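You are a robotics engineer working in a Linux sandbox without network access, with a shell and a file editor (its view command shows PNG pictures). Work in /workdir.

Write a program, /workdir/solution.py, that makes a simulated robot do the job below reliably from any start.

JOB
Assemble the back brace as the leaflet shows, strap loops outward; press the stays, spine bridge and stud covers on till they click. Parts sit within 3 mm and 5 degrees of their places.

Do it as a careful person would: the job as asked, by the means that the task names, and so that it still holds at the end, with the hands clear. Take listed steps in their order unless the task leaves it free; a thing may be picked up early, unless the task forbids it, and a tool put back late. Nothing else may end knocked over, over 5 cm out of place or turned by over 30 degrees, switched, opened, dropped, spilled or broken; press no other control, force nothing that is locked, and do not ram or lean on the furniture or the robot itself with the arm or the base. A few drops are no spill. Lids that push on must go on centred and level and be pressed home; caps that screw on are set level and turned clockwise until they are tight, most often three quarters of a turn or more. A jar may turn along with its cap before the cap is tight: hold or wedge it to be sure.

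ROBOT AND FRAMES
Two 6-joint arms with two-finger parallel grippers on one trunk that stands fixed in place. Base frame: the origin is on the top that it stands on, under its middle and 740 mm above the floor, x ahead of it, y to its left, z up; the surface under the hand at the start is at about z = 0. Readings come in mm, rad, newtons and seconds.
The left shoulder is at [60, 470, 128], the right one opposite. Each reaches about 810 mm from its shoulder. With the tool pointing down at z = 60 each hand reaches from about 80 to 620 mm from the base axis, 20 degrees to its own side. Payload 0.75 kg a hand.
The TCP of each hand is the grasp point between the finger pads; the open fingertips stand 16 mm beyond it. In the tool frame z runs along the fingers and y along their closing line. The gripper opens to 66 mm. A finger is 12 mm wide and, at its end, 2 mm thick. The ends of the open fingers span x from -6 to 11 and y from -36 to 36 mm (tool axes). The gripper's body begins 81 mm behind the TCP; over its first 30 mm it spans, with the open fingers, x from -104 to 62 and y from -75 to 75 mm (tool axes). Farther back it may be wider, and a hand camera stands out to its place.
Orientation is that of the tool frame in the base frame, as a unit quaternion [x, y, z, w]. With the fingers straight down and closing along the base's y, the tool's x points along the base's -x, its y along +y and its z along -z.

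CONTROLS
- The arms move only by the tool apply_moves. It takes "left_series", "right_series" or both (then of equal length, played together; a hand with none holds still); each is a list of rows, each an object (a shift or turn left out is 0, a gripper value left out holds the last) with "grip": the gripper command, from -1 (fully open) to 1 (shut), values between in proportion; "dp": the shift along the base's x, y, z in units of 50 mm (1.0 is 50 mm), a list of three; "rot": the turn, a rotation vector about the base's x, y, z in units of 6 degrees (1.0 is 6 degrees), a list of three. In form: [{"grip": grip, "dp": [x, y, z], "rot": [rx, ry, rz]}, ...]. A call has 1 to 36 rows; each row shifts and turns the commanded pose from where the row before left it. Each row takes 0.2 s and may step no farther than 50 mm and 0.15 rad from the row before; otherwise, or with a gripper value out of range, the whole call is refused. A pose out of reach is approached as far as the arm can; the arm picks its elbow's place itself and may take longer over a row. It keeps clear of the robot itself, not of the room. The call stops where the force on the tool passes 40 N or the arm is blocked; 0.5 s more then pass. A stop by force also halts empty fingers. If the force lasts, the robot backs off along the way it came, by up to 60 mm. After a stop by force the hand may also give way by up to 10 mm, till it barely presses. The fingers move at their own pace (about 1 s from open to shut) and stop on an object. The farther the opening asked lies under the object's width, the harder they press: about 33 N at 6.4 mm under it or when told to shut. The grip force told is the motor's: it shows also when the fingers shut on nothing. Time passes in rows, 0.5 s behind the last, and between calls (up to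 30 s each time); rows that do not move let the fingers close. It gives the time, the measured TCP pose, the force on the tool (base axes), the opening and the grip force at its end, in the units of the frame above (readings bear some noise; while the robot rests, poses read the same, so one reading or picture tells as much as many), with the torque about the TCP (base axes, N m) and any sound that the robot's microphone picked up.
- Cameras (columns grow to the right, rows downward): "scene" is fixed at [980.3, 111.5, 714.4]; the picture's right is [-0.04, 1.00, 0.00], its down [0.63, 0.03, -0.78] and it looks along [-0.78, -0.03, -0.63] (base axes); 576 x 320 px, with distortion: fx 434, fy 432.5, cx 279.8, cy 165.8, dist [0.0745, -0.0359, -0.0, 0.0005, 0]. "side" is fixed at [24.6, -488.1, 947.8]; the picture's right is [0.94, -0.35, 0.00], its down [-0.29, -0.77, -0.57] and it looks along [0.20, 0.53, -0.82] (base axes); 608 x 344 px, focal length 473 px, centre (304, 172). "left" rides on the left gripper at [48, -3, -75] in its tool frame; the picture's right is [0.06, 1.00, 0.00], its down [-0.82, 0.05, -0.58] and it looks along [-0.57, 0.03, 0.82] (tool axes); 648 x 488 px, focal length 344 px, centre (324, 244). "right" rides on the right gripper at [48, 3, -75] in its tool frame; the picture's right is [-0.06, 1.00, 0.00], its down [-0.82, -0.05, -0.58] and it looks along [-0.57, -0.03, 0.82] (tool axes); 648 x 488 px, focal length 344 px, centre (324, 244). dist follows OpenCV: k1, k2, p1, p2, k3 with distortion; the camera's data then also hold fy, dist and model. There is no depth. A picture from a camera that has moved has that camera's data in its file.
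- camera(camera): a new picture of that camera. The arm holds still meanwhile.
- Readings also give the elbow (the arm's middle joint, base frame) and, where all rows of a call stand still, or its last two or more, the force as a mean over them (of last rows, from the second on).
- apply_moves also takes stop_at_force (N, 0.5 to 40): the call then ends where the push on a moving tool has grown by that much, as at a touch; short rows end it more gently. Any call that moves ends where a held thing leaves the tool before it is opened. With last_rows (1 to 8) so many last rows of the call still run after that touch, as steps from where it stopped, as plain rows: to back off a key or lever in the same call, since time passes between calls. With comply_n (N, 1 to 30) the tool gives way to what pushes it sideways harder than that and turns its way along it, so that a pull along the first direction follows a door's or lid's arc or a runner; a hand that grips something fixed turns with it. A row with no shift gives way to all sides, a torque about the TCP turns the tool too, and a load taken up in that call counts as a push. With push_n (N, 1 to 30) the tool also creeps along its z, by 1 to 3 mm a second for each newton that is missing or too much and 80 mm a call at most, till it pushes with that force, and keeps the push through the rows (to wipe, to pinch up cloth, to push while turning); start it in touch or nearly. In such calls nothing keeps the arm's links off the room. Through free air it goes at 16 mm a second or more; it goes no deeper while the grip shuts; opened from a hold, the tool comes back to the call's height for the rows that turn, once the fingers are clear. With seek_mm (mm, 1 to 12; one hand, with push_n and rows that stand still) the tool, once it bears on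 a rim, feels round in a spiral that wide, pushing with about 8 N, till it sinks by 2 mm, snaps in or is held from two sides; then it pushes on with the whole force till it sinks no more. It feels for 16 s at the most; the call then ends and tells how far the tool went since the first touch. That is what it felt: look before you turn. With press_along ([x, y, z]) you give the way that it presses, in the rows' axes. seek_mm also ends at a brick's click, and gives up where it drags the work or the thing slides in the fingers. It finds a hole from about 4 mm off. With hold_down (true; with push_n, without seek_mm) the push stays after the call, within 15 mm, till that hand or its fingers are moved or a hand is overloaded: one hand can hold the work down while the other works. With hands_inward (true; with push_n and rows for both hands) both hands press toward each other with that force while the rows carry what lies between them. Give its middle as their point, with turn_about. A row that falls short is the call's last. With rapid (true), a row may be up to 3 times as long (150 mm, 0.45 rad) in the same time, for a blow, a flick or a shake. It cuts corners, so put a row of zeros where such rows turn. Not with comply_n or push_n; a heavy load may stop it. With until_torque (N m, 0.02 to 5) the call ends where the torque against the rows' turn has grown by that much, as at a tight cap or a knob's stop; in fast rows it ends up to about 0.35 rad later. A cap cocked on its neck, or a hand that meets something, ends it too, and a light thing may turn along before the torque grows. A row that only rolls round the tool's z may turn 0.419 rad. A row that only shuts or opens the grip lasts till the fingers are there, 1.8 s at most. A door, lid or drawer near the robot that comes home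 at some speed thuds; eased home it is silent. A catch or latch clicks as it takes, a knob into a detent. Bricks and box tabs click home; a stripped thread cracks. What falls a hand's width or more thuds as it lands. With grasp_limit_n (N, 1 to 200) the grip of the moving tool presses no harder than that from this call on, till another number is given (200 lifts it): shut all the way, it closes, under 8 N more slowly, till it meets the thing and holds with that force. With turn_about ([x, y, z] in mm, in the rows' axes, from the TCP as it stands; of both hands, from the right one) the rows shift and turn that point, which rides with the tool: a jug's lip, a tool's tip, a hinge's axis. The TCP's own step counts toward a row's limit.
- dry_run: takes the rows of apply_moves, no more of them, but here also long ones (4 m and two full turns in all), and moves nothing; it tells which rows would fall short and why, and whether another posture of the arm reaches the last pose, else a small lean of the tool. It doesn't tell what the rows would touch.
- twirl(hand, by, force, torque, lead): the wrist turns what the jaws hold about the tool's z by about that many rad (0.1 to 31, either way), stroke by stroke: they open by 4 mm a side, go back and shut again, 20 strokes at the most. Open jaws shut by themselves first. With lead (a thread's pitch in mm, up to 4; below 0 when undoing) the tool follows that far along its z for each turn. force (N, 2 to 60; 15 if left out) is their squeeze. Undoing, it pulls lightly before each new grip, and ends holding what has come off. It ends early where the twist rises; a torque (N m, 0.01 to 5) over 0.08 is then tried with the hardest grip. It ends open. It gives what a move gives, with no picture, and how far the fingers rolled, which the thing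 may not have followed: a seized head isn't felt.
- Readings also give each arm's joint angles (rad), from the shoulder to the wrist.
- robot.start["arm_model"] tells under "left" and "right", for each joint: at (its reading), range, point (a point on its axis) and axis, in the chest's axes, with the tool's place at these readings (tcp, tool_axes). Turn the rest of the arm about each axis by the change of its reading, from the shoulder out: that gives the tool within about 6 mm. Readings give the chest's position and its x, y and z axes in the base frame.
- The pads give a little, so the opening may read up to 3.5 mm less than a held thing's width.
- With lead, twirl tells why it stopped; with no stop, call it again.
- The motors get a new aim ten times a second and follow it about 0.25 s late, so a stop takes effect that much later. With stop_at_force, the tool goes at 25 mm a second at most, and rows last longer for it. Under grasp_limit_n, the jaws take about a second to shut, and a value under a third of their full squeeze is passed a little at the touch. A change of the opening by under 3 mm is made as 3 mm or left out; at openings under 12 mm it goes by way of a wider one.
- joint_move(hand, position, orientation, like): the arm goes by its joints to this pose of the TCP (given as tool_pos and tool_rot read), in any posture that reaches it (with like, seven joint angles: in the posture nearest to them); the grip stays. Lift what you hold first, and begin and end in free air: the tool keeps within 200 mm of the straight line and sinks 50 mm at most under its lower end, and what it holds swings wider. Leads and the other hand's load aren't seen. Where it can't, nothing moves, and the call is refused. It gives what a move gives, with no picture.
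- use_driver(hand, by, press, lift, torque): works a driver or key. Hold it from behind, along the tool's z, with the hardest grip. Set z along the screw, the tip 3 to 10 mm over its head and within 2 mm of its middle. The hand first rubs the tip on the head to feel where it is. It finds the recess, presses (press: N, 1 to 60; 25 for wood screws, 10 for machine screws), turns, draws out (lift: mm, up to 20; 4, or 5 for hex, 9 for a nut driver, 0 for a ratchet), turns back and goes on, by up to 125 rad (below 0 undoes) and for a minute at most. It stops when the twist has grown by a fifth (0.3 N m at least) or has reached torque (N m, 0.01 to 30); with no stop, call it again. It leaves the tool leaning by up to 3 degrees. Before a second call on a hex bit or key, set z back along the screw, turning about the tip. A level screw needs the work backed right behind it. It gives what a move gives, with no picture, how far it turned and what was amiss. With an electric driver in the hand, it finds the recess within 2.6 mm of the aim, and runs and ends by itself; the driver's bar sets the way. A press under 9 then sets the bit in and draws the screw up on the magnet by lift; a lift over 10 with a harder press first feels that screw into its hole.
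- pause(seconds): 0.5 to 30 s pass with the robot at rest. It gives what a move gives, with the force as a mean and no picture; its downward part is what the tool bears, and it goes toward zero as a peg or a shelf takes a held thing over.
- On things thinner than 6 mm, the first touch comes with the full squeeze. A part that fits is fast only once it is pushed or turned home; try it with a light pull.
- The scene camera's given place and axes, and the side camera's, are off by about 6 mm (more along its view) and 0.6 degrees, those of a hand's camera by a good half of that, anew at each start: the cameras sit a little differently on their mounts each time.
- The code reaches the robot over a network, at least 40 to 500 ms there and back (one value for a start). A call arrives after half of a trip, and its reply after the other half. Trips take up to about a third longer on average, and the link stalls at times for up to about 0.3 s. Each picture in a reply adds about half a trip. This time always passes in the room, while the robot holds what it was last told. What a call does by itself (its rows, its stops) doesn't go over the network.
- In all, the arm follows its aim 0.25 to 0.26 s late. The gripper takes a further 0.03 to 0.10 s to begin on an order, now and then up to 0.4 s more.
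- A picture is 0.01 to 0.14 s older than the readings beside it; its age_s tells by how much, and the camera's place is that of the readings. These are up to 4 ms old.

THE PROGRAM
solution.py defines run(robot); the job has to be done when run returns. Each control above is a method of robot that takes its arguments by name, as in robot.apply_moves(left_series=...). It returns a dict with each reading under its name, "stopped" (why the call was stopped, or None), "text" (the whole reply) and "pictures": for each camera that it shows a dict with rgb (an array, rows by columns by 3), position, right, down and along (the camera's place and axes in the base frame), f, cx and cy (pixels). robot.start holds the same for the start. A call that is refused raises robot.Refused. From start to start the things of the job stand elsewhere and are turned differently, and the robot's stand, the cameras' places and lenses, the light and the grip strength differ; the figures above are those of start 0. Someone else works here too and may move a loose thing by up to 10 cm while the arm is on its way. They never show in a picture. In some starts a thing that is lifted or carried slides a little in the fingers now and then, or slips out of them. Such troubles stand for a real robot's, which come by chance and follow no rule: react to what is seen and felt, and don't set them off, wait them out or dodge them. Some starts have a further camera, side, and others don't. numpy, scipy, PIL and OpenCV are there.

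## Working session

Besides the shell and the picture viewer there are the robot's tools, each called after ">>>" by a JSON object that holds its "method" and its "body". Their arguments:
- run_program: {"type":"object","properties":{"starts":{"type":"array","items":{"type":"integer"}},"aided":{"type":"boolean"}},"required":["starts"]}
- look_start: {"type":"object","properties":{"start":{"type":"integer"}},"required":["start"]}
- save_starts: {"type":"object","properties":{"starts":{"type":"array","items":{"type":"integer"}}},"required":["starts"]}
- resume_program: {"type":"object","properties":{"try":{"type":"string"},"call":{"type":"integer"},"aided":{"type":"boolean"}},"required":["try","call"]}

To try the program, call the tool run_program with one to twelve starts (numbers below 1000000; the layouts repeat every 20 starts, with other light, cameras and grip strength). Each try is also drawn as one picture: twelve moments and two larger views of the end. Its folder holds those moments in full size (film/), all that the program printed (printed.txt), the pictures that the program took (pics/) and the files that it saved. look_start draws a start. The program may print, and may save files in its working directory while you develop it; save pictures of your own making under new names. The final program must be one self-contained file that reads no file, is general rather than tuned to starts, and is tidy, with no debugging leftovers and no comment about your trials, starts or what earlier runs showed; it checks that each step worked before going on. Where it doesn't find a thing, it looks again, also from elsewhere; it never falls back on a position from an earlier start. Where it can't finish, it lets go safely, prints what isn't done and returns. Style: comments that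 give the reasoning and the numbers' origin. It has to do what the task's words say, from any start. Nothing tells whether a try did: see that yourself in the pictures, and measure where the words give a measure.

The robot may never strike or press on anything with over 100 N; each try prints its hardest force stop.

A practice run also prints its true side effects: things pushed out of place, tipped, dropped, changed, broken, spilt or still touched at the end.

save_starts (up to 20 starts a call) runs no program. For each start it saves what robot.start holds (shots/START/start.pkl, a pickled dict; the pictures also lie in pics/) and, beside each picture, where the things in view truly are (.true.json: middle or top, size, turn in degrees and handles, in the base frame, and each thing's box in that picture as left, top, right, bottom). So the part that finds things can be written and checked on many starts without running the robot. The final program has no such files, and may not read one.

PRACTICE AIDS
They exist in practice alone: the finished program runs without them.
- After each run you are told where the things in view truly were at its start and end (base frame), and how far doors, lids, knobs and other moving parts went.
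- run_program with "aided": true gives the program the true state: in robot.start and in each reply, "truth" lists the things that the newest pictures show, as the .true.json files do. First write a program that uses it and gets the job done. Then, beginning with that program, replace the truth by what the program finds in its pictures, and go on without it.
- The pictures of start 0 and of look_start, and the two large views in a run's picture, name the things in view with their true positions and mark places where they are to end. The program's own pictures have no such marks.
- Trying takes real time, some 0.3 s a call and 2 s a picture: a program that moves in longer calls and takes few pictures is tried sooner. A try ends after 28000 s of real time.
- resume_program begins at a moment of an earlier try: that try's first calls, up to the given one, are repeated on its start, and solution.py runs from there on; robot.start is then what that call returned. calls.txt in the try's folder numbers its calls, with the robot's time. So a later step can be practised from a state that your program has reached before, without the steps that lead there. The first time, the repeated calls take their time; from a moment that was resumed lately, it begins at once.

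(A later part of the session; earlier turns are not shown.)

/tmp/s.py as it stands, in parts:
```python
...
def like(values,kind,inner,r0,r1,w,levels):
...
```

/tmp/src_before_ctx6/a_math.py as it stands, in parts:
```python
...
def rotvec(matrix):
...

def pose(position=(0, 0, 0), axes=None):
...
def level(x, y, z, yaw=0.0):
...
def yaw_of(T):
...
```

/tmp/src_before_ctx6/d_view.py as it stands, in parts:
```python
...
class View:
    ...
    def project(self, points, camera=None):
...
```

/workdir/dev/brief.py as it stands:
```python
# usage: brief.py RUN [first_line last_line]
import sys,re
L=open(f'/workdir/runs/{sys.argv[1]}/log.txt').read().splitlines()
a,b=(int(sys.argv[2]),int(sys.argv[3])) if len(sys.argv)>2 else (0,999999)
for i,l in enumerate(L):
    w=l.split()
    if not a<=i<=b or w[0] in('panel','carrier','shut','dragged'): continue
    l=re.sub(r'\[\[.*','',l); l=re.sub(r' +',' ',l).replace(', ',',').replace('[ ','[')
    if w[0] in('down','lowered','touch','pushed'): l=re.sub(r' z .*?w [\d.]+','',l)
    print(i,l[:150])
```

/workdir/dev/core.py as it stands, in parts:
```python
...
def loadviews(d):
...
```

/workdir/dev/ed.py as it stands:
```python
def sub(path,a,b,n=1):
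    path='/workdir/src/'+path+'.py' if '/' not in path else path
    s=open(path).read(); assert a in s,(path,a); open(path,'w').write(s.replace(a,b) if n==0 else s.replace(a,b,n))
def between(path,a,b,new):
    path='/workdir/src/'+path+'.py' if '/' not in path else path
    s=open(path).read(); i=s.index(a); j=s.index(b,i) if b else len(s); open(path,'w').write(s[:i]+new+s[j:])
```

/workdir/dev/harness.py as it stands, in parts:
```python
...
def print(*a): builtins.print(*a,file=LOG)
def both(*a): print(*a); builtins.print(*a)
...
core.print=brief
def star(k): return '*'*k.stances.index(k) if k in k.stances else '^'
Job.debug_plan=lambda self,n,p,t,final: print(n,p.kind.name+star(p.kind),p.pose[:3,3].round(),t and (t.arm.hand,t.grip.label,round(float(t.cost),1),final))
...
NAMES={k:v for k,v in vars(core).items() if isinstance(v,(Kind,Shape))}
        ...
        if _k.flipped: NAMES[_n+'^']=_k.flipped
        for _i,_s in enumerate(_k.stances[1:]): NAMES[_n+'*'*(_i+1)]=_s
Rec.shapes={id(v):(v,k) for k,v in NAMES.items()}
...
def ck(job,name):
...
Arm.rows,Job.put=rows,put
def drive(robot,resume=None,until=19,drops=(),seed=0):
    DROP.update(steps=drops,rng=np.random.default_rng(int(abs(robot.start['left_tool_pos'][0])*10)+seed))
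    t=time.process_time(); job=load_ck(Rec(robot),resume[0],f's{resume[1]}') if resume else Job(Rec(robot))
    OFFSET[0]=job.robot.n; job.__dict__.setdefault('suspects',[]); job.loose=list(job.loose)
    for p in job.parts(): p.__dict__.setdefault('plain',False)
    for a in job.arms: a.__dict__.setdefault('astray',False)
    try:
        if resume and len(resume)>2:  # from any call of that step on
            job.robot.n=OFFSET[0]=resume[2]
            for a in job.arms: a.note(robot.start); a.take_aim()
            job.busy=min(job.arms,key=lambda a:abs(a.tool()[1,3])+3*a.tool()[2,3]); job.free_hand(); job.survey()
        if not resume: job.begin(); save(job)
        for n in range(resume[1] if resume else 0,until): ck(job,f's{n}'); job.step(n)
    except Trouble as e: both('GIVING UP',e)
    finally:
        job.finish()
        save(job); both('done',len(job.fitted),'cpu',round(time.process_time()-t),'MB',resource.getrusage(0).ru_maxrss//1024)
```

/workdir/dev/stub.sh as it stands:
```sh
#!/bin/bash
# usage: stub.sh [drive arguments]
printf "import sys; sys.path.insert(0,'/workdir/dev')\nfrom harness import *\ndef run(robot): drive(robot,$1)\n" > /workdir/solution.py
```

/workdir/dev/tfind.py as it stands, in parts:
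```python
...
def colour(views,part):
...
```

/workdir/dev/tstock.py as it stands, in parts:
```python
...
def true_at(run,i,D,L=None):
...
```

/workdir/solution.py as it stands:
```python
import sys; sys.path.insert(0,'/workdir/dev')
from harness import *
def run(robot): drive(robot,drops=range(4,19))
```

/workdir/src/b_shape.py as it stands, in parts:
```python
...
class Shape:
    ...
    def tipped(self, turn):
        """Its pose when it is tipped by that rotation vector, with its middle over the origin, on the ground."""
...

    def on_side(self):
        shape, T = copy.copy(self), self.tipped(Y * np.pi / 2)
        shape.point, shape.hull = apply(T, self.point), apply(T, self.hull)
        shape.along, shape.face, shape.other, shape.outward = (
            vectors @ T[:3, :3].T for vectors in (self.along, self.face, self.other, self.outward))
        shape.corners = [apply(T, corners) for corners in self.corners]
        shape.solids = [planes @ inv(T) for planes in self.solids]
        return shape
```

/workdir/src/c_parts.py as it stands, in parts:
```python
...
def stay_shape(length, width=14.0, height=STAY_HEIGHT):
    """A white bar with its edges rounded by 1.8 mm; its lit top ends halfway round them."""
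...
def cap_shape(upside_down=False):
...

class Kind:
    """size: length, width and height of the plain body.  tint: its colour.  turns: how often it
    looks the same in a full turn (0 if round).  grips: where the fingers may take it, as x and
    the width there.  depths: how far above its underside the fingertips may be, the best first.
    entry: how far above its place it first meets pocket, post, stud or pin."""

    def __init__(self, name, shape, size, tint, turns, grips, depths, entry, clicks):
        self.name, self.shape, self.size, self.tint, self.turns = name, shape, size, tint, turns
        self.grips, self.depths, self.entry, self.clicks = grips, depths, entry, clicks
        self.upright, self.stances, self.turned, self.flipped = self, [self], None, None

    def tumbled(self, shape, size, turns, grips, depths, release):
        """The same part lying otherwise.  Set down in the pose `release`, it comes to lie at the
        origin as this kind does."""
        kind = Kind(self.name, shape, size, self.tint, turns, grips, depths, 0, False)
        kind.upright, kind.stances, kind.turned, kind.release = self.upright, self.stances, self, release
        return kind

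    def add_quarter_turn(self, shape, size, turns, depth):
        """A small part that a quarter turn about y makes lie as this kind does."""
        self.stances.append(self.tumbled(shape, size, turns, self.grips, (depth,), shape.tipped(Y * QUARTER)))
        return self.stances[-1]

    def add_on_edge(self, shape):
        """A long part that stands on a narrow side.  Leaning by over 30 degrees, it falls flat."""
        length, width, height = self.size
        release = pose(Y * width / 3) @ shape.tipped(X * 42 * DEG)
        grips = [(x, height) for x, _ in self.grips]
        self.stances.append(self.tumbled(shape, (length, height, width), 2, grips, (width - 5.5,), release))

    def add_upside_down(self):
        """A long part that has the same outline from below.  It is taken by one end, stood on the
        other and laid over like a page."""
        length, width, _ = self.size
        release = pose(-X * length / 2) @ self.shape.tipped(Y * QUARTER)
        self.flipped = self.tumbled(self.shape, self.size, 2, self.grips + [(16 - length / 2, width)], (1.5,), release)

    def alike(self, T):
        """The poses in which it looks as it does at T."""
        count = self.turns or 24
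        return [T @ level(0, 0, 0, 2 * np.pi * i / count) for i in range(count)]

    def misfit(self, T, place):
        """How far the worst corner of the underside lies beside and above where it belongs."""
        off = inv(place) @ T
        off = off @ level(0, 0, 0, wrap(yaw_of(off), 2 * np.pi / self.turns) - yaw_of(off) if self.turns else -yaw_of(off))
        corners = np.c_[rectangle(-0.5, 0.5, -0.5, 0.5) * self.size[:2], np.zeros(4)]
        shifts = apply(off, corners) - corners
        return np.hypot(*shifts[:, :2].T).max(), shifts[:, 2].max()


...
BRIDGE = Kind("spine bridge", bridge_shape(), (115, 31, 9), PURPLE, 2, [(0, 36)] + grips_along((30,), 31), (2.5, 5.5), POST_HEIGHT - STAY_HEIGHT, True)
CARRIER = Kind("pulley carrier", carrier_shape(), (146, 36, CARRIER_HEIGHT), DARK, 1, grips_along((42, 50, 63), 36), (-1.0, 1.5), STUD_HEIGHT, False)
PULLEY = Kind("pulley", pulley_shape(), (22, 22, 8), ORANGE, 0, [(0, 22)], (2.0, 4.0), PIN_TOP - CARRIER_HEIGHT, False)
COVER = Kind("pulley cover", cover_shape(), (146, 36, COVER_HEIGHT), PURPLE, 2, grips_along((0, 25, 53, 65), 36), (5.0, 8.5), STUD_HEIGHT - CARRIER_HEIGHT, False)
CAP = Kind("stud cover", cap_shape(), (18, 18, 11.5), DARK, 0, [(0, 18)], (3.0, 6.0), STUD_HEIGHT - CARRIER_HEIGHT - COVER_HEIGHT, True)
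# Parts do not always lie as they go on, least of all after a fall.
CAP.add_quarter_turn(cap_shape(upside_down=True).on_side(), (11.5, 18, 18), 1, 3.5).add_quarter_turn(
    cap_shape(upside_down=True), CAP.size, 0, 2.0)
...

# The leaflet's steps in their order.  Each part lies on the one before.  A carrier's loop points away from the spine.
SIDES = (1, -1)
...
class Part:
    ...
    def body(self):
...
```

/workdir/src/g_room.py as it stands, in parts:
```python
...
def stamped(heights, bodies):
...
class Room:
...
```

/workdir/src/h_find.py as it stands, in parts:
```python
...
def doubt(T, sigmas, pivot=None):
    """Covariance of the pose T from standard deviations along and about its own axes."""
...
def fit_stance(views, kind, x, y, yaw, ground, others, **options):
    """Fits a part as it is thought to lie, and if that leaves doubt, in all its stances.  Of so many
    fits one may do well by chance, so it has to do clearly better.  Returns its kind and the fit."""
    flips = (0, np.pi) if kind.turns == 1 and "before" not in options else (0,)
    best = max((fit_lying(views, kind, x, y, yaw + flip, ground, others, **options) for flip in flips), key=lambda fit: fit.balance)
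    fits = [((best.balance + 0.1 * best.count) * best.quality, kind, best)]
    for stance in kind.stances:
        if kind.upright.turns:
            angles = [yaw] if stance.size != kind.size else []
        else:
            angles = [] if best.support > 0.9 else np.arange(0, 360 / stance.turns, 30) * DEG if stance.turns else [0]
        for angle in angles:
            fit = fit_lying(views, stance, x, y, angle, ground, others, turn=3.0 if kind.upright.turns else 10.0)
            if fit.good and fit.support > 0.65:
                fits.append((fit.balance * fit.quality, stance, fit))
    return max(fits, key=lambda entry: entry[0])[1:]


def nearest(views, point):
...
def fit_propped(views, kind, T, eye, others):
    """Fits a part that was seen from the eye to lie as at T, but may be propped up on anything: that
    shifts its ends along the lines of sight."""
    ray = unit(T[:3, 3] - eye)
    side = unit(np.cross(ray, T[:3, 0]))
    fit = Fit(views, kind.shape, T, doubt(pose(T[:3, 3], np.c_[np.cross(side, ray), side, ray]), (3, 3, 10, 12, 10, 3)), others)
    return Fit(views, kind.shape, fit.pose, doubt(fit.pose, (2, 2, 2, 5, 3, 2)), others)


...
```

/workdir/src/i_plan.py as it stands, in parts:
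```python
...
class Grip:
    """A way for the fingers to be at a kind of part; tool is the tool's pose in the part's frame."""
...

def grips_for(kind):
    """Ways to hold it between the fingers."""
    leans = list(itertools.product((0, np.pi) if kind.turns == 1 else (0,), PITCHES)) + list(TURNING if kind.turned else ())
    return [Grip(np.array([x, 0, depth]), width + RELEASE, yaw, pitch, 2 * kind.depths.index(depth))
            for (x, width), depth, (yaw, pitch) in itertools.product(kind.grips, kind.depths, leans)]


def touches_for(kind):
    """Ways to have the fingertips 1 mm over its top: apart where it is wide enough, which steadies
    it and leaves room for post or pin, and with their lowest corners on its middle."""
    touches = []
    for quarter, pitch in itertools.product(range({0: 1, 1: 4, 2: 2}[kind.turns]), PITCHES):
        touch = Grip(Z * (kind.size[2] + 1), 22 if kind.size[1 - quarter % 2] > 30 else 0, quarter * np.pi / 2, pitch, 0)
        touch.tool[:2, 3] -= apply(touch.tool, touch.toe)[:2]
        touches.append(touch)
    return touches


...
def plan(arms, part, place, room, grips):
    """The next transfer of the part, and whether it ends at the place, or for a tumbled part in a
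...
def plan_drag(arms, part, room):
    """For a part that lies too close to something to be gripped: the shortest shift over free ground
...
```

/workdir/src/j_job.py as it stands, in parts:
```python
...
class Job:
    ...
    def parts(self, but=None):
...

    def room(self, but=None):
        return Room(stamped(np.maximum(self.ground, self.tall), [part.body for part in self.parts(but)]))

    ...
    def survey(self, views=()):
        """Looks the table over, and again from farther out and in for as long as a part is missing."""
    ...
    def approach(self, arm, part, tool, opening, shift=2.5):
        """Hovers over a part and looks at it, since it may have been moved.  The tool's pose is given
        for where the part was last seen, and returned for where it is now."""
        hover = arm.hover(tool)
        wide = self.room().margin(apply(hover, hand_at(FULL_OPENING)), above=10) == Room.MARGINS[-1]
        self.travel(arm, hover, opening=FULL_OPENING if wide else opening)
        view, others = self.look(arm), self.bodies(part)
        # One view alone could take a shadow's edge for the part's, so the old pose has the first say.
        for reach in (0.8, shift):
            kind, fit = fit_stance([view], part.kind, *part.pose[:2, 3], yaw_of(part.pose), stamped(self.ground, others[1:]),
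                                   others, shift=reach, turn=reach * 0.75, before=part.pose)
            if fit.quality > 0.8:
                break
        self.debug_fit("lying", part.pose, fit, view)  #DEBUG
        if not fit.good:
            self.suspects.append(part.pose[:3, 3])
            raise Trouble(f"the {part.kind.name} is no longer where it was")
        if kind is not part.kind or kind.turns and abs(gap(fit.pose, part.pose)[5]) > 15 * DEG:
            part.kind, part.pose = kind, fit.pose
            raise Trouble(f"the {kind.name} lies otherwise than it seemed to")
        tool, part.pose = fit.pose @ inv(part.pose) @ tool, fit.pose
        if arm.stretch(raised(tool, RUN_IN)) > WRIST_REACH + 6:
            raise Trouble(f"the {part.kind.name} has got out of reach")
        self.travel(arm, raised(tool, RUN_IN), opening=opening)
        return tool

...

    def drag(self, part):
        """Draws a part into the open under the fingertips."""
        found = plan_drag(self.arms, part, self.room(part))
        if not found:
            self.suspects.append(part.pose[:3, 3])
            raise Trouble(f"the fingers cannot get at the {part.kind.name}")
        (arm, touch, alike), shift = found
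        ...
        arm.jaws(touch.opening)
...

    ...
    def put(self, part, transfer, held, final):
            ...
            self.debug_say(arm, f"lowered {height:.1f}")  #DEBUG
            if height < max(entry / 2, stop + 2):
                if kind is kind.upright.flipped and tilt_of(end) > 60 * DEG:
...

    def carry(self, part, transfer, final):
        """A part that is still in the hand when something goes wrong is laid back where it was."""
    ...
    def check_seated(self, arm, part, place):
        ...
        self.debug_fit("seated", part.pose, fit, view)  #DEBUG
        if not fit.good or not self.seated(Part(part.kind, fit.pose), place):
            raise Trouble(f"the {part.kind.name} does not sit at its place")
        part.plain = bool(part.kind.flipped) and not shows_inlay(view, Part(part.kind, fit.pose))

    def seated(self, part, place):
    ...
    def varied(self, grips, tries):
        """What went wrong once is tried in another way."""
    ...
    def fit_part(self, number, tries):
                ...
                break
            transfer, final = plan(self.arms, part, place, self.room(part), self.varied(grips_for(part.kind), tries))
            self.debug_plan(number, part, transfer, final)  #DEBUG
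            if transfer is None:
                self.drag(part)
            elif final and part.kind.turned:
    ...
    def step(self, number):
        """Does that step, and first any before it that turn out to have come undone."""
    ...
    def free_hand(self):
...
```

```bash
cd /workdir; cat > /tmp/t.py <<'EOF'
import sys; sys.path.insert(0,'/workdir/dev')
from tstock import *
run='034_start17'
vs,D=loadviews(run)
print([t for t in true_at(run,411,D) if 'stud' in t[0]])
ims=[]
for v in nearest(vs[411:441],np.array([41,-63,22.]))[:3]:
    c=v.project(np.array([41,-63,22.])).astype(int); im=cv2.copyMakeBorder(v.rgb,80,80,80,80,0)[c[1]:c[1]+160,c[0]:c[0]+160,::-1]; ims.append(cv2.resize(im,None,fx=2.6,fy=2.6,interpolation=cv2.INTER_CUBIC))
cv2.imwrite('/tmp/m.png',np.hstack(ims))
EOF
python /tmp/t.py; python dev/digest.py 034_start18 034_start19 034_start7 | sed 's/![0-9]*: the [a-z]* arm was stopped: [a-z0-9 ()]*\.*:*/!/g' | cut -c1-1500
```

```text
[('stud cover', array([-188.,  142.,   15.]), 129.0, 0), ('stud cover', array([ 40., -63.,  22.]), -91.0, 90)]
034_start18 clicks 29 30 26 13 18 25 24 27 13 | 1:held#28 0.79 [-1.4,-0.4,-2.8,0.3,2.8,0.2] ! 4:low 2.9 ! 5:tr125F 5:low 3.0 ! 7:down@536[-0.4,-1.9,-0.4] ! 8:down@609[0.1,-1.4,1.8] ! 8:lying#103 0.92 [-0.3,-0.3,-0.0,-0.5,1.6,74.9] 8:down@650[-0.4,-0.2,-7.2] !9: the fingers met something on the way down to the pul ! ! !12: the pulley is no longer where it was. ! ! 12:held#182 0.67 [-0.7,0.3,0.7,0.0,-3.2,-0.0] ! 13:down@1096[-0.3,-1.9,1.1] 13:tr125F ! ! ! [16 stud cover** [-81. 118.   9.] ('left', (0, 2.0, 0, 50), 9.7, True)] [16 stud cover* [-78. 228.   9.] ('left', (0, 3.5, 0, 0), 3.9, False)] 16:lying#248 0.91 [3.6,1.7,0.1,-0.0,0.1,0.5] [16 stud cover* [-138.    0.    9.] ('right', (0, 3.5, 180, -35), 6.7, ]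 16:tr125F 16:tr125F 16:down@1401[-0.1,1.9,-0.3] ! 17:low 5.7 17:held#266 0.85 [-1.1,0.1,0.4,0.0,4.0,0.0] 17:low 6.5 17:low 6.7 ! [18 stud cover** [-92. -85.  11.] ('right', (0, 2.0, 180, -35), 11.0, T] [18 stud cover* [-102. -168.    9.] ('right', (0, 3.5, 180, -35), 7.9, ] 18:held#284 0.47 [-0.5,-0.1,-0.3,-0.0,7.6,0.0]
034_start19 clicks 31 28 31 36 26 28 23 28 25 | 2:down@174[-0.1,-1.9,0.5] ! 4:down@326[0.4,-1.2,2.0] 4:low 2.1 ! 5:down@417[2.0,-1.5,0.1] 5:low 2.9 ! ! ! 9:down@689[-0.8,-2.0,-0.3] ! 9:lying#117 0.83 [0.3,0.0,1.3,3.1,-9.6,-1.6] 9:held#118 0.78 [-0.2,-0.2,-0.6,-0.2,6.5,0.0] ! ! ! ! ! ! ! [16 stud cover** [ -7. 211.   9.] ('left', (0, 2.0, 0, 50), 11.9, True)] 16:tr125F 16:lying#227 0.68 [0.0,0.1,0.1,-0.0,-0.0,-0.0] 16:tr125F 16:down@1329[2.1,-0.3,1.4] [16 stud cover* [-102.  204.    9.] ('left', (0, 3.5, 0, 0), 3.3, False] [16 stud cover* [-126.   96.    9.] ('left', (0, 3.5, 180, -35), 8.6, T] 16:held#231 0.78 [-0.5,-0.1,0.4,0.2,6.6,-0.0] ! [17 stud cover** [ -4. -17.  30.] ('left', (0, 2.0, 180, -35), 7.5, Tru] 17:lying#244 0.66 [0.1,0.4,-0.1,0.1,0.0,0.1] [17 stud cover* [-102.  168.    9.] ('left', (0, 3.5, 180, -35), 7.0, T] !
034_start7 clicks 24 21 29 18 22 22 29 30 24 | ! 4:low 3.0 ! 5:lying#61 0.71 [-0.6,-0.3,1.0,0.5,-0.0,-0.1] 5:low 5.2 ! 6:low 4.0 ! [7 pulley* [11. 90. 17.] ('left', (0, 6.0, 0, 10), 4.7, False)] [7 pulley* [-138.   96.    9.] ('left', (0, 6.0, 180, -35), 7.5, True)] 7:lying#91 0.82 [2.8,0.5,-0.2,0.0,0.0,0.0] ! ! ! ! ! ! 14:tr125F ! ! 15:held#214 0.52 [0.2,-0.1,-1.5,0.1,7.2,-0.0] 15:seated#215 0.51 [-0.7,-0.4,-0.3,0.1,-0.2,0.0] ! 16:held#228 0.54 [1.8,-0.0,-1.8,0.0,-2.7,-0.0] ! !
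```

View /tmp/m.png

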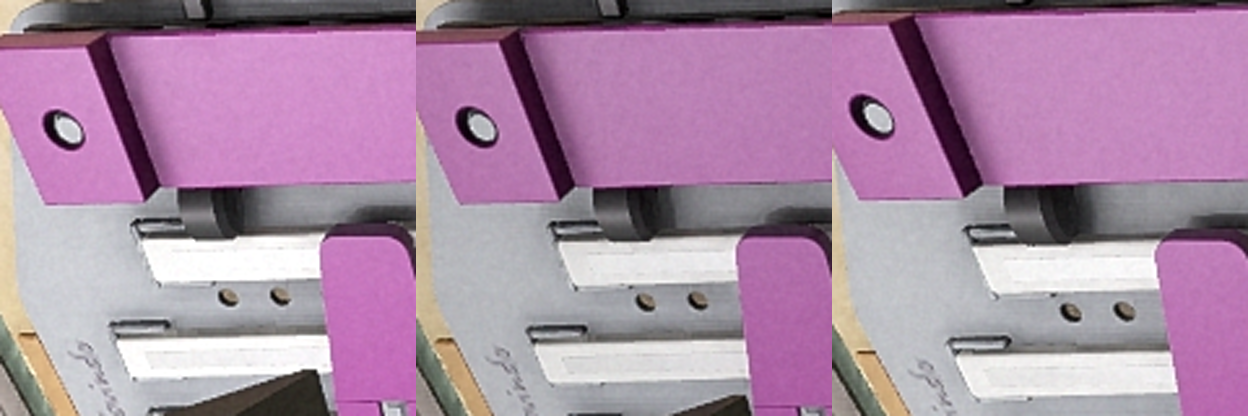

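```bash
cd /workdir/dev; cat > /tmp/e.py <<'EOF'
from ed import *
sub('b_shape','''    def on_side(self):
        shape, T = copy.copy(self), self.tipped(Y * np.pi / 2)''','''    def turned(self, turn):
        shape, T = copy.copy(self), self.tipped(turn)''')
between('c_parts','class Kind:','    def misfit','''class Kind:
    """A part in one of the ways in which it can lie.

    size: length, width and height of the plain body.  tint: its colour.  turns: how often it looks
    the same in a full turn (0 if round).  grips: where the fingers may take it, as x and the width
    there.  depths: how far above its underside the fingertips may be, the best first.  entry: how
    far above its place it first meets pocket, post, stud or pin."""

    def __init__(self, name, shape, size, tint, turns, grips, depths, entry=0.0, clicks=False):
        self.name, self.shape, self.size, self.tint, self.turns = name, shape, size, tint, turns
        self.grips, self.depths, self.entry, self.clicks = grips, depths, entry, clicks
        self.axis = None if turns else Z  # about which it is round
        self.upright, self.stances = self, [self]  # the stances are those that differ in shape
        self.turned, self.release, self.flipped = None, None, None

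    def tumbled(self, shape, size, turns, grips, depths, release):
        """The same part lying otherwise.  Set down in the pose `release`, it comes to lie at the
        origin as this kind does."""
        kind = Kind(self.name, shape, size, self.tint, turns, grips, depths)
        kind.upright, kind.stances, kind.turned, kind.release = self.upright, self.stances, self, release
        if shape is not self.shape:
            self.stances.append(kind)
        return kind

    def add_quarter_turn(self, shape, size, turns, depths):
        """A round part that a quarter turn about y makes lie as this kind does."""
        kind = self.tumbled(shape, size, turns, self.grips, depths, shape.tipped(Y * QUARTER))
        kind.axis = X if turns else Z
        return kind

    def add_on_edge(self, shape):
        """A long part that stands on a narrow side.  Leaning by over 30 degrees, it falls flat."""
        length, width, height = self.size
        release = pose(Y * width / 3) @ shape.tipped(X * 42 * DEG)
        self.tumbled(shape, (length, height, width), 2, [(x, height) for x, _ in self.grips], (width - 5.5,), release)

    def add_upside_down(self, shape, grips, depth):
        """A long part that is taken by the last of the grips, stood on its far end and laid over."""
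        length, width, _ = self.size
        release = pose(-X * length / 2) @ shape.tipped(Y * QUARTER)
        self.flipped = self.tumbled(shape, (length, width, shape.hull[:, 2].max()), self.turns, grips, (depth,), release)

    def spun_like(self, T, like):
        """T, and for a round part spun about its axis till it is nearest to the other pose."""
        if self.axis is None:
            return T
        spin, middle = rotvec(T[:3, :3].T @ like[:3, :3]) @ self.axis, pose(Z * self.size[2] / 2)
        return T @ middle @ pose(axes=rot(self.axis * spin)) @ inv(middle)

    def alike(self, T):
        """The poses in which it looks as it does at T."""
        T, count = self.spun_like(T, level(0, 0, 0, yaw_of(T))), self.turns or 24
        return [T @ level(0, 0, 0, 2 * np.pi * i / count) for i in range(count)]

''')
between('c_parts','CAP.add_quarter_turn','# The leaflet','''CAP_ON_SIDE = CAP.add_quarter_turn(cap_shape(upside_down=True).turned(Y * 90 * DEG), (11.5, 18, 18), 1, (3.5, 7.5))
CAP_ON_SIDE.add_quarter_turn(cap_shape(upside_down=True), CAP.size, 0, (2.0, 6.0))
PULLEY.add_quarter_turn(PULLEY.shape.turned(Y * 90 * DEG), (8, 22, 22), 2, (6.0, 9.5))
for stay in (LONG_STAY, SHORT_STAY):
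    stay.add_on_edge(stay_shape(stay.size[0], STAY_HEIGHT, 14))
    stay.add_upside_down(stay.shape, stay.grips + [(16 - stay.size[0] / 2, 14)], 1.5)
BRIDGE.add_upside_down(BRIDGE.shape, BRIDGE.grips + [(-40, 29)], 1.5)
CARRIER.add_upside_down(CARRIER.shape.turned(Y * np.pi), CARRIER.grips + [(-57, 36)], 6.0)
COVER.add_upside_down(COVER.shape.turned(Y * np.pi), [(57, 36), (-57, 36)], 3.0)

''')
sub('c_parts','(2.0, 4.0), PIN_TOP - CARRIER_HEIGHT, False)','(2.0, 4.0), PIN_TOP - CARRIER_HEIGHT)')
sub('c_parts','STUD_HEIGHT, False)','STUD_HEIGHT)')
sub('c_parts','STUD_HEIGHT - CARRIER_HEIGHT, False)','STUD_HEIGHT - CARRIER_HEIGHT)')
between('i_plan','def grips_for','def touches_for','''def grips_for(kind):
    """Ways to hold it between the fingers.  For a tumbled part those at the turning leans come last."""
    holds = [(x, width, 0) for x, width in kind.grips] + [(0, kind.size[0], np.pi / 2)] * (kind.axis is X)
    grips = [Grip(np.array([x, 0, depth]), width + RELEASE, yaw + flip, pitch, 2 * kind.depths.index(depth))
             for (x, width, yaw), depth, flip, pitch in
             itertools.product(holds, kind.depths, (0, np.pi) if kind.turns == 1 else (0,), PITCHES)]
    x, width = kind.grips[-1]
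    return grips + [Grip(np.array([x, 0, kind.depths[0]]), width + RELEASE, *lean, 0) for lean in TURNING if kind.turned]


''')
sub('h_find','''            angles = [yaw] if stance.size != kind.size else []''','''            angles = [yaw + flip for flip in ((0, np.pi) if stance.turns == 1 else (0,)) if stance.shape is not kind.shape]''')
sub('h_find','''    fit = Fit(views, kind.shape, T, doubt(pose(T[:3, 3]''','''    fit = Fit(views, kind.shape, T, doubt(pose(T[:3, 3]''')
sub('j_job','''        tool, part.pose = fit.pose @ inv(part.pose) @ tool, fit.pose
''','''        seen = kind.spun_like(fit.pose, part.pose)
        tool, part.pose = seen @ inv(part.pose) @ tool, seen
''')
sub('j_job','''    def room(self, but=None):
        return Room(stamped(np.maximum(self.ground, self.tall), [part.body for part in self.parts(but)]))''','''    def room(self, but=None, daring=False):
        """Daring takes 2 mm off all sides of the low things, which a finger can slide down along."""
        heights = stamped(self.ground, [part.body for part in self.parts(but)])
        return Room(np.maximum(cv2.erode(heights, np.ones((5, 5))) if daring else heights, self.tall))''')
sub('j_job','self.room(part), self.varied(grips_for','self.room(part, tries > 3), self.varied(grips_for')
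sub('j_job','''    def drag(self, part):''','''    def drag(self, part, room):''')
sub('j_job','plan_drag(self.arms, part, self.room(part))','plan_drag(self.arms, part, room)')
sub('j_job','''            transfer, final = plan(self.arms, part, place, self.room(part, tries > 3), self''','''            room = self.room(part, daring=tries > 3)
            transfer, final = plan(self.arms, part, place, room, self''')
sub('j_job','self.drag(part)','self.drag(part, room)')
sub('j_job','''        if not fit.good or not self.seated(Part(part.kind, fit.pose), place):''','''        # The long white and purple parts always fit to 0.95 or better; shadows leave the others less clear.
        clear = fit.quality > 0.75 if part.kind.tint in (WHITE, PURPLE) else fit.good
        if not clear or not self.seated(Part(part.kind, fit.pose), place):''')
sub('j_job','bool(part.kind.flipped) and not shows_inlay','part.kind.tint == WHITE and not shows_inlay')
sub('j_job','''            if height < max(entry / 2, stop + 2):''','''            if height < max(min(entry / 2, 5), stop + 3):''')
sub('/workdir/dev/harness.py',"def drive(robot,resume=None,until=19,drops=(),seed=0):","def drive(robot,resume=None,until=19,drops=(),seed=0,flips=()):")
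sub('/workdir/dev/harness.py',"ck(job,f's{n}'); job.step(n)","""
            ck(job,f's{n}')
            if n in flips: force_flip(job,n)
            job.step(n)""")
sub('/workdir/dev/harness.py',"def drive(",'''def force_flip(job,n):
    """practice only: lays an upright part on its back"""
    kind=STEPS[n][0]; part=max((p for p in job.loose if p.kind is kind),key=lambda p:p.pose[1,3]); real=kind.flipped
    kind.add_upside_down(kind.shape,real.grips,kind.depths[0]+2*(kind is CARRIER)); part.kind=kind.flipped; part.kind.size=kind.size
    stances=part.kind.stances=[part.kind]
    try:
        for _ in range(4):
            t,final=plan(job.arms,part,STEPS[n][1],job.room(part),grips_for(part.kind)); job.debug_plan(n,part,t,final)
            job.carry(part,t,False)
            if final: break
    except Trouble as e: both('flip',e)
    kind.flipped=real; part.kind=kind; job.free_hand(); job.survey()
def drive(''')
sub('/workdir/dev/harness.py',"return '*'*k.stances.index(k) if k in k.stances else '^'","return '^' if k is k.upright.flipped else '*'*k.stances.index(k)")
sub('/workdir/dev/harness.py',"for _i,_s in enumerate(_k.stances[1:]): NAMES","for _i,_s in enumerate(s for s in _k.stances[1:] if s is not _k.flipped): NAMES")
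EOF
PYTHONPATH=. python /tmp/e.py; cd ..; grep -n "range(resume" -A4 dev/harness.py; python /tmp/t.py >/dev/null; for a in "034_start17 14 192" "034_start17 17 411"; do python dev/tstock.py $a | cut -c1-250 | tail -5; done; ls runs/034_start19/ck* | tr '\n' ' ' | sed 's/runs.034_start19.//g'
```

```text
86:        for n in range(resume[1] if resume else 0,until): 
87-            ck(job,f's{n}')
88-            if n in flips: force_flip(job,n)
89-            job.step(n)
90-    except Trouble as e: both('GIVING UP',e)
    pulley cover [   8. -128.] 2.98 498 0.94 0.85 [   4. -130.   18.] 176 4
   stock 5 of 5 [('pver^', 4, -130, 18, 4)]
5 s
[('pulley carrier', array([  1., -98.,  20.]), -90.0, 0), ('lace pulley', array([  1., -90.,  22.]), 135.0, 0), ('lace pulley', array([33., 89., 22.]), -117.0, 0), ('lace pulley', array([-30., -90.,  22.]), 65.0, 0), ('pulley cover', array([ 1., 90.,
    pulley cover [-22. -52.] 0.53 677 0.14 0.08 [-27. -63.  30.] 43 1
    pulley cover [ 30. -54.] 0.5 662 0.14 0.05 [ 23. -64.  30.] 141 11
   stock 2 of 2 [('sver', -188, 142, 8, 0), ('sver*', 39, -61, 16, 28)]
25 s
[('pulley carrier', array([  2., -97.,  20.]), -90.0, 0), ('lace pulley', array([  1., -90.,  22.]), 136.0, 0), ('lace pulley', array([33., 90., 22.]), -117.0, 0), ('lace pulley', array([-29., -90.,  22.]), 65.0, 0), ('pulley cover', array([ 1., 91.,
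ck_0055_s0.pkl ck_0110_s1.pkl ck_0164_s2.pkl ck_0218_s3.pkl ck_0275_s4.pkl ck_0367_s5.pkl ck_0451_s6.pkl ck_0532_s7.pkl ck_0606_s8.pkl ck_0680_s9.pkl ck_0760_s10.pkl ck_0833_s11.pkl ck_0904_s12.pkl ck_0976_s13.pkl ck_1102_s14.pkl ck_1179_s15.pkl ck_1276_s16.pkl ck_1450_s17.pkl ck_1594_s18.pkl 
```

```bash
cd /workdir; dev/stub.sh "resume=('034_start19',4),until=7,flips=(4,5,6)"
```

```text
(no output)
```

>>> {"method": "resume_program", "body": {"try": "034_start19", "call": 275, "aided": true}}

```text
start 19: the program crashed; ended at 891 s after 293 calls; force stops 0; side effects: none; picture: runs/035_start19/film.png
truly, at the start (base frame, mm): pulley carrier middle [405.0, -128.0, 24.0], turned -90.0 degrees; lace pulley middle [250.0, -235.0, 13.0], turned 80.0 degrees; lace pulley middle [156.0, 27.0, 4.0], turned -168.0 degrees; lace pulley middle [148.0, -136.0, 4.0], turned 139.0 degrees; pulley cover middle [367.0, -220.0, 16.0], turned -86.0 degrees; pulley carrier middle [405.0, 222.0, 24.0], turned -90.0 degrees; lace pulley middle [150.0, 107.0, 4.0], turned 115.0 degrees; lace pulley middle [173.0, -233.0, 4.0], turned 103.0 degrees; lace pulley middle [155.0, -44.0, 4.0], turned 38.0 degrees; pulley cover middle [405.0, -290.0, 24.0], turned -90.0 degrees; short stay middle [405.0, 376.0, 21.0], turned -90.0 degrees; long stay middle [405.0, 420.0, 21.0], turned -90.0 degrees; long stay middle [405.0, 332.0, 21.0], turned -90.0 degrees; short stay middle [405.0, 288.0, 21.0], turned -90.0 degrees; stud cover middle [263.0, 396.0, 15.0], turned -150.0 degrees; stud cover middle [195.0, 266.0, 15.0], turned -90.0 degrees
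truly, at the end (base frame, mm): pulley carrier middle [405.0, -128.0, 24.0], turned -90.0 degrees; lace pulley middle [250.0, -235.0, 13.0], turned 80.0 degrees; lace pulley middle [156.0, 27.0, 4.0], turned -168.0 degrees; lace pulley middle [148.0, -136.0, 4.0], turned 139.0 degrees; pulley cover middle [367.0, -220.0, 16.0], turned -86.0 degrees; pulley carrier middle [380.0, 153.0, 20.0], turned 90.0 degrees; lace pulley middle [150.0, 107.0, 4.0], turned 115.0 degrees; lace pulley middle [173.0, -233.0, 4.0], turned 103.0 degrees; lace pulley middle [155.0, -44.0, 4.0], turned 38.0 degrees; pulley cover middle [405.0, -290.0, 24.0], turned -90.0 degrees; short stay middle [381.0, 104.0, 17.0], turned -90.0 degrees; long stay middle [381.0, 72.0, 17.0], turned -90.0 degrees; long stay middle [381.0, 40.0, 17.0], turned -90.0 degrees; short stay middle [381.0, 8.0, 17.0], turned -90.0 degrees; stud cover middle [263.0, 396.0, 15.0], turned -150.0 degrees; stud cover middle [195.0, 266.0, 15.0], turned -90.0 degrees
flip the spine bridge is not between the fingers
Step 6: the left arm was stopped: stopped in row 6 (left hand): the he
Not fitted: pulley carrier (step 7), pulley (step 8), pulley (step 9),
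done 6 cpu 35 MB 251
Traceback (most recent call last):
  File "solution.py", line 3, in run
    def run(robot): drive(robot,resume=('034_start19',4),until=7,flips=(4,5,6))
                    ~~~~~^^^^^^^^^^^^^^^^^^^^^^^^^^^^^^^^^^^^^^^^^^^^^^^^^^^^^^
  File "/workdir/dev/harness.py", line 88, in drive
    if n in flips: force_flip(job,n)
                   ~~~~~~~~~~^^^^^^^
  File "/workdir/dev/harness.py", line 70, in force_flip
    job.carry(part,t,False)
    ~~~~~~~~~^^^^^^^^^^^^^^
  File "/workdir/src/j_job.py", line 357, in carry
    arm, grip = transfer.arm, transfer.grip
                ^^^^^^^^^^^^
AttributeError: 'NoneType' object has no attribute 'arm'
```

```bash
cd /workdir && wc -l src/*.py && python dev/brief.py 035_start19 | head -120
```

```text
    11 src/0_head.py
    82 src/a_math.py
   124 src/b_shape.py
   231 src/c_parts.py
   191 src/d_view.py
    38 src/e_fingers.py
   406 src/f_arm.py
   114 src/g_room.py
   310 src/h_find.py
   169 src/i_plan.py
   519 src/j_job.py
  2195 total
0 4 spine bridge^ [-155. -0. 16.] ('left',(-40,2.5,0,50),10.1,True)
1  lying #0 107 0.99 1.0 [-0.3 0. 0.1 -0. -0.5 0. ] z 16.5
2  down @284 [1.7 -2.8 1.4] 
3  down @289 [0.9 -0.8 -0.6] 
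5 flip the spine bridge is not between the fingers
6  stock 15 of 15 [('sdge',-156,-25,16,0)]
7 4 spine bridge [-156. -25. 16.] ('left',(0,2.5,0,10),3.3,True)
8  lying #11 165 1.0 1.0 [-0.6 0.1 0.7 -0.1 0.2 -0. ] z 17.1
9  down @324 [2.9 -1.2 0.5] 
10  down @329 [2. -1.3 -0.3] 
11  down @334 [2.3 -1.5 -0.3] 
13  held #12 146 0.94 0.46 [1.8 -0.1 0.7 0.3 1.2 0.2] z 57.1
15  lowered 2.3 @352 
16  seated #13 157 1.0 1.0 [-0.6 -0.1 1.8 0.1 0.2 -0.1] z 22.8
17  touch left (0,10.0,0,10) 1.1 @371 
18  pushed @376 [0.7 -0.8 0.1] snap 
19 5 pulley carrier^ [25. 176. 17.] ('left',(-42,1.0,180,0),3.8,False)
20  lying #14 221 0.9 0.72 [0.2 0.2 -0. 0.2 -0.3 -0.1] z 16.8
21  down @388 [0.8 -0.1 0.7] 
23  lowered 1.4 @399 
24 5 pulley carrier^ [-282. 156. 0.] ('left',(-57,1.0,180,-35),7.8,True)
25  travel 220 True @402 z 72.3 F [-1. -0. -2.] w 42.8 
26  lying #15 185 0.96 0.92 [-0.1 2.1 -0.2 -0.1 0.1 0.3] z -0.2
27  down @418 [2. -0.3 -0.3] 
28  down @424 [0.7 0.1 -0.4] 
30  lowered 0.3 @434 
31  swung @435 z 138.9 F [1. 2. 9.] w 34.7 [2.1 0.9 0.1] 
32  swung @436 z 138.6 F [-1. 4. 8.] w 34.7 [3. 1.3 1.5] 
33  swung @437 z 136.3 F [-0. 4. 7.] w 34.7 [3.1 2.8 2.3] 
34  swung @438 z 131.4 F [0. 4. 5.] w 34.7 [2.9 3.2 3.3] 
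35  swung @439 z 124.6 F [0. 4. 4.] w 34.7 [3. 3.3 3.8] 
36  swung @440 z 115.9 F [-1. 4. 2.] w 34.7 [3.2 2.8 4. ] 
37  swung @441 z 105.1 F [0. 3. 3.] w 35.0 [3.7 2.9 4.3] 
38  swung @442 z 93.2 F [-1. 3. 3.] w 34.7 [4.2 2. 3.8] 
39  swung @443 z 79.3 F [-1. 3. 3.] w 34.7 [4.7 2.8 3.8] 
40  swung @444 z 64.0 F [-1. 2. 3.] w 34.7 [5.2 3.6 3.9] 
41  swung @445 z 47.6 F [-1. 2. 4.] w 34.7 [5.7 4.5 4.1] 
42  swung @446 z 30.6 F [-2. 2. 4.] w 34.7 [6.1 3.9 4.2] 
43  swung @447 z 14.2 F [-1. 1. 4.] w 34.7 [5.7 4.9 3.3] 
44  stock 14 of 14 [('pier',25,-175,16,0),('pier^',-119,214,8,0)]
45 5 pulley carrier^ [-119. 214. 8.] ('left',(-57,6.0,180,-35),8.2,True)
46  lying #26 180 0.77 0.4 [-2. 0.2 1. 0.1 0. -0.1] z 8.9
47  down @485 [-0.1 1.1 -0.3] 
49  travel 180 False @486 z 17.7 F [0. 3. 5.] w 34.4 
50  lowered 2.8 @498 
51  swung @499 z 139.8 F [-0. 2. 10.] w 34.4 [1.9 0.4 0.5] 
52  swung @500 z 140.1 F [1. 5. 8.] w 34.4 [0.3 -2.2 1.1] 
53  swung @501 z 139.0 F [2. 2. 7.] w 34.1 [-0.2 0.2 0.8] 
54  swung @502 z 134.9 F [2. 2. 9.] w 33.5 [0.3 1.9 1. ] 
55 Step 6: the left arm was stopped: stopped in row 6 (left hand): the held thing left the tool; the commanded pose is now the measured one.
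56  stock 14 of 14 [('pier',25,-175,16,0),('pier',-88,203,9,0)]
57 5 pulley carrier [-88. 203. 9.] ('left',(42,1.5,0,10),6.6,True)
58  lying #37 229 0.97 0.96 [-0.2 -0.4 0.2 -0.2 0. -0. ] z 8.9
59  down @539 [-0.1 0. 0. ] 
61  held #38 208 0.91 0.7 [0.1 -0.3 -0. -0.2 -0.1 0.2] z 65.7
63  lowered 0.8 @559 
64  seated #39 179 0.92 0.72 [-0.9 -0.3 0. -0.2 0.2 -0.1] z 13.0
65 6 pulley carrier^ [25. -175. 16.] None
66 Not fitted: pulley carrier (step 7),pulley (step 8),pulley (step 9),pulley (step 10),pulley (step 11),pulley (step 12),pulley (step 13),pulley cover (
67 done 6 cpu 35 MB 251
```

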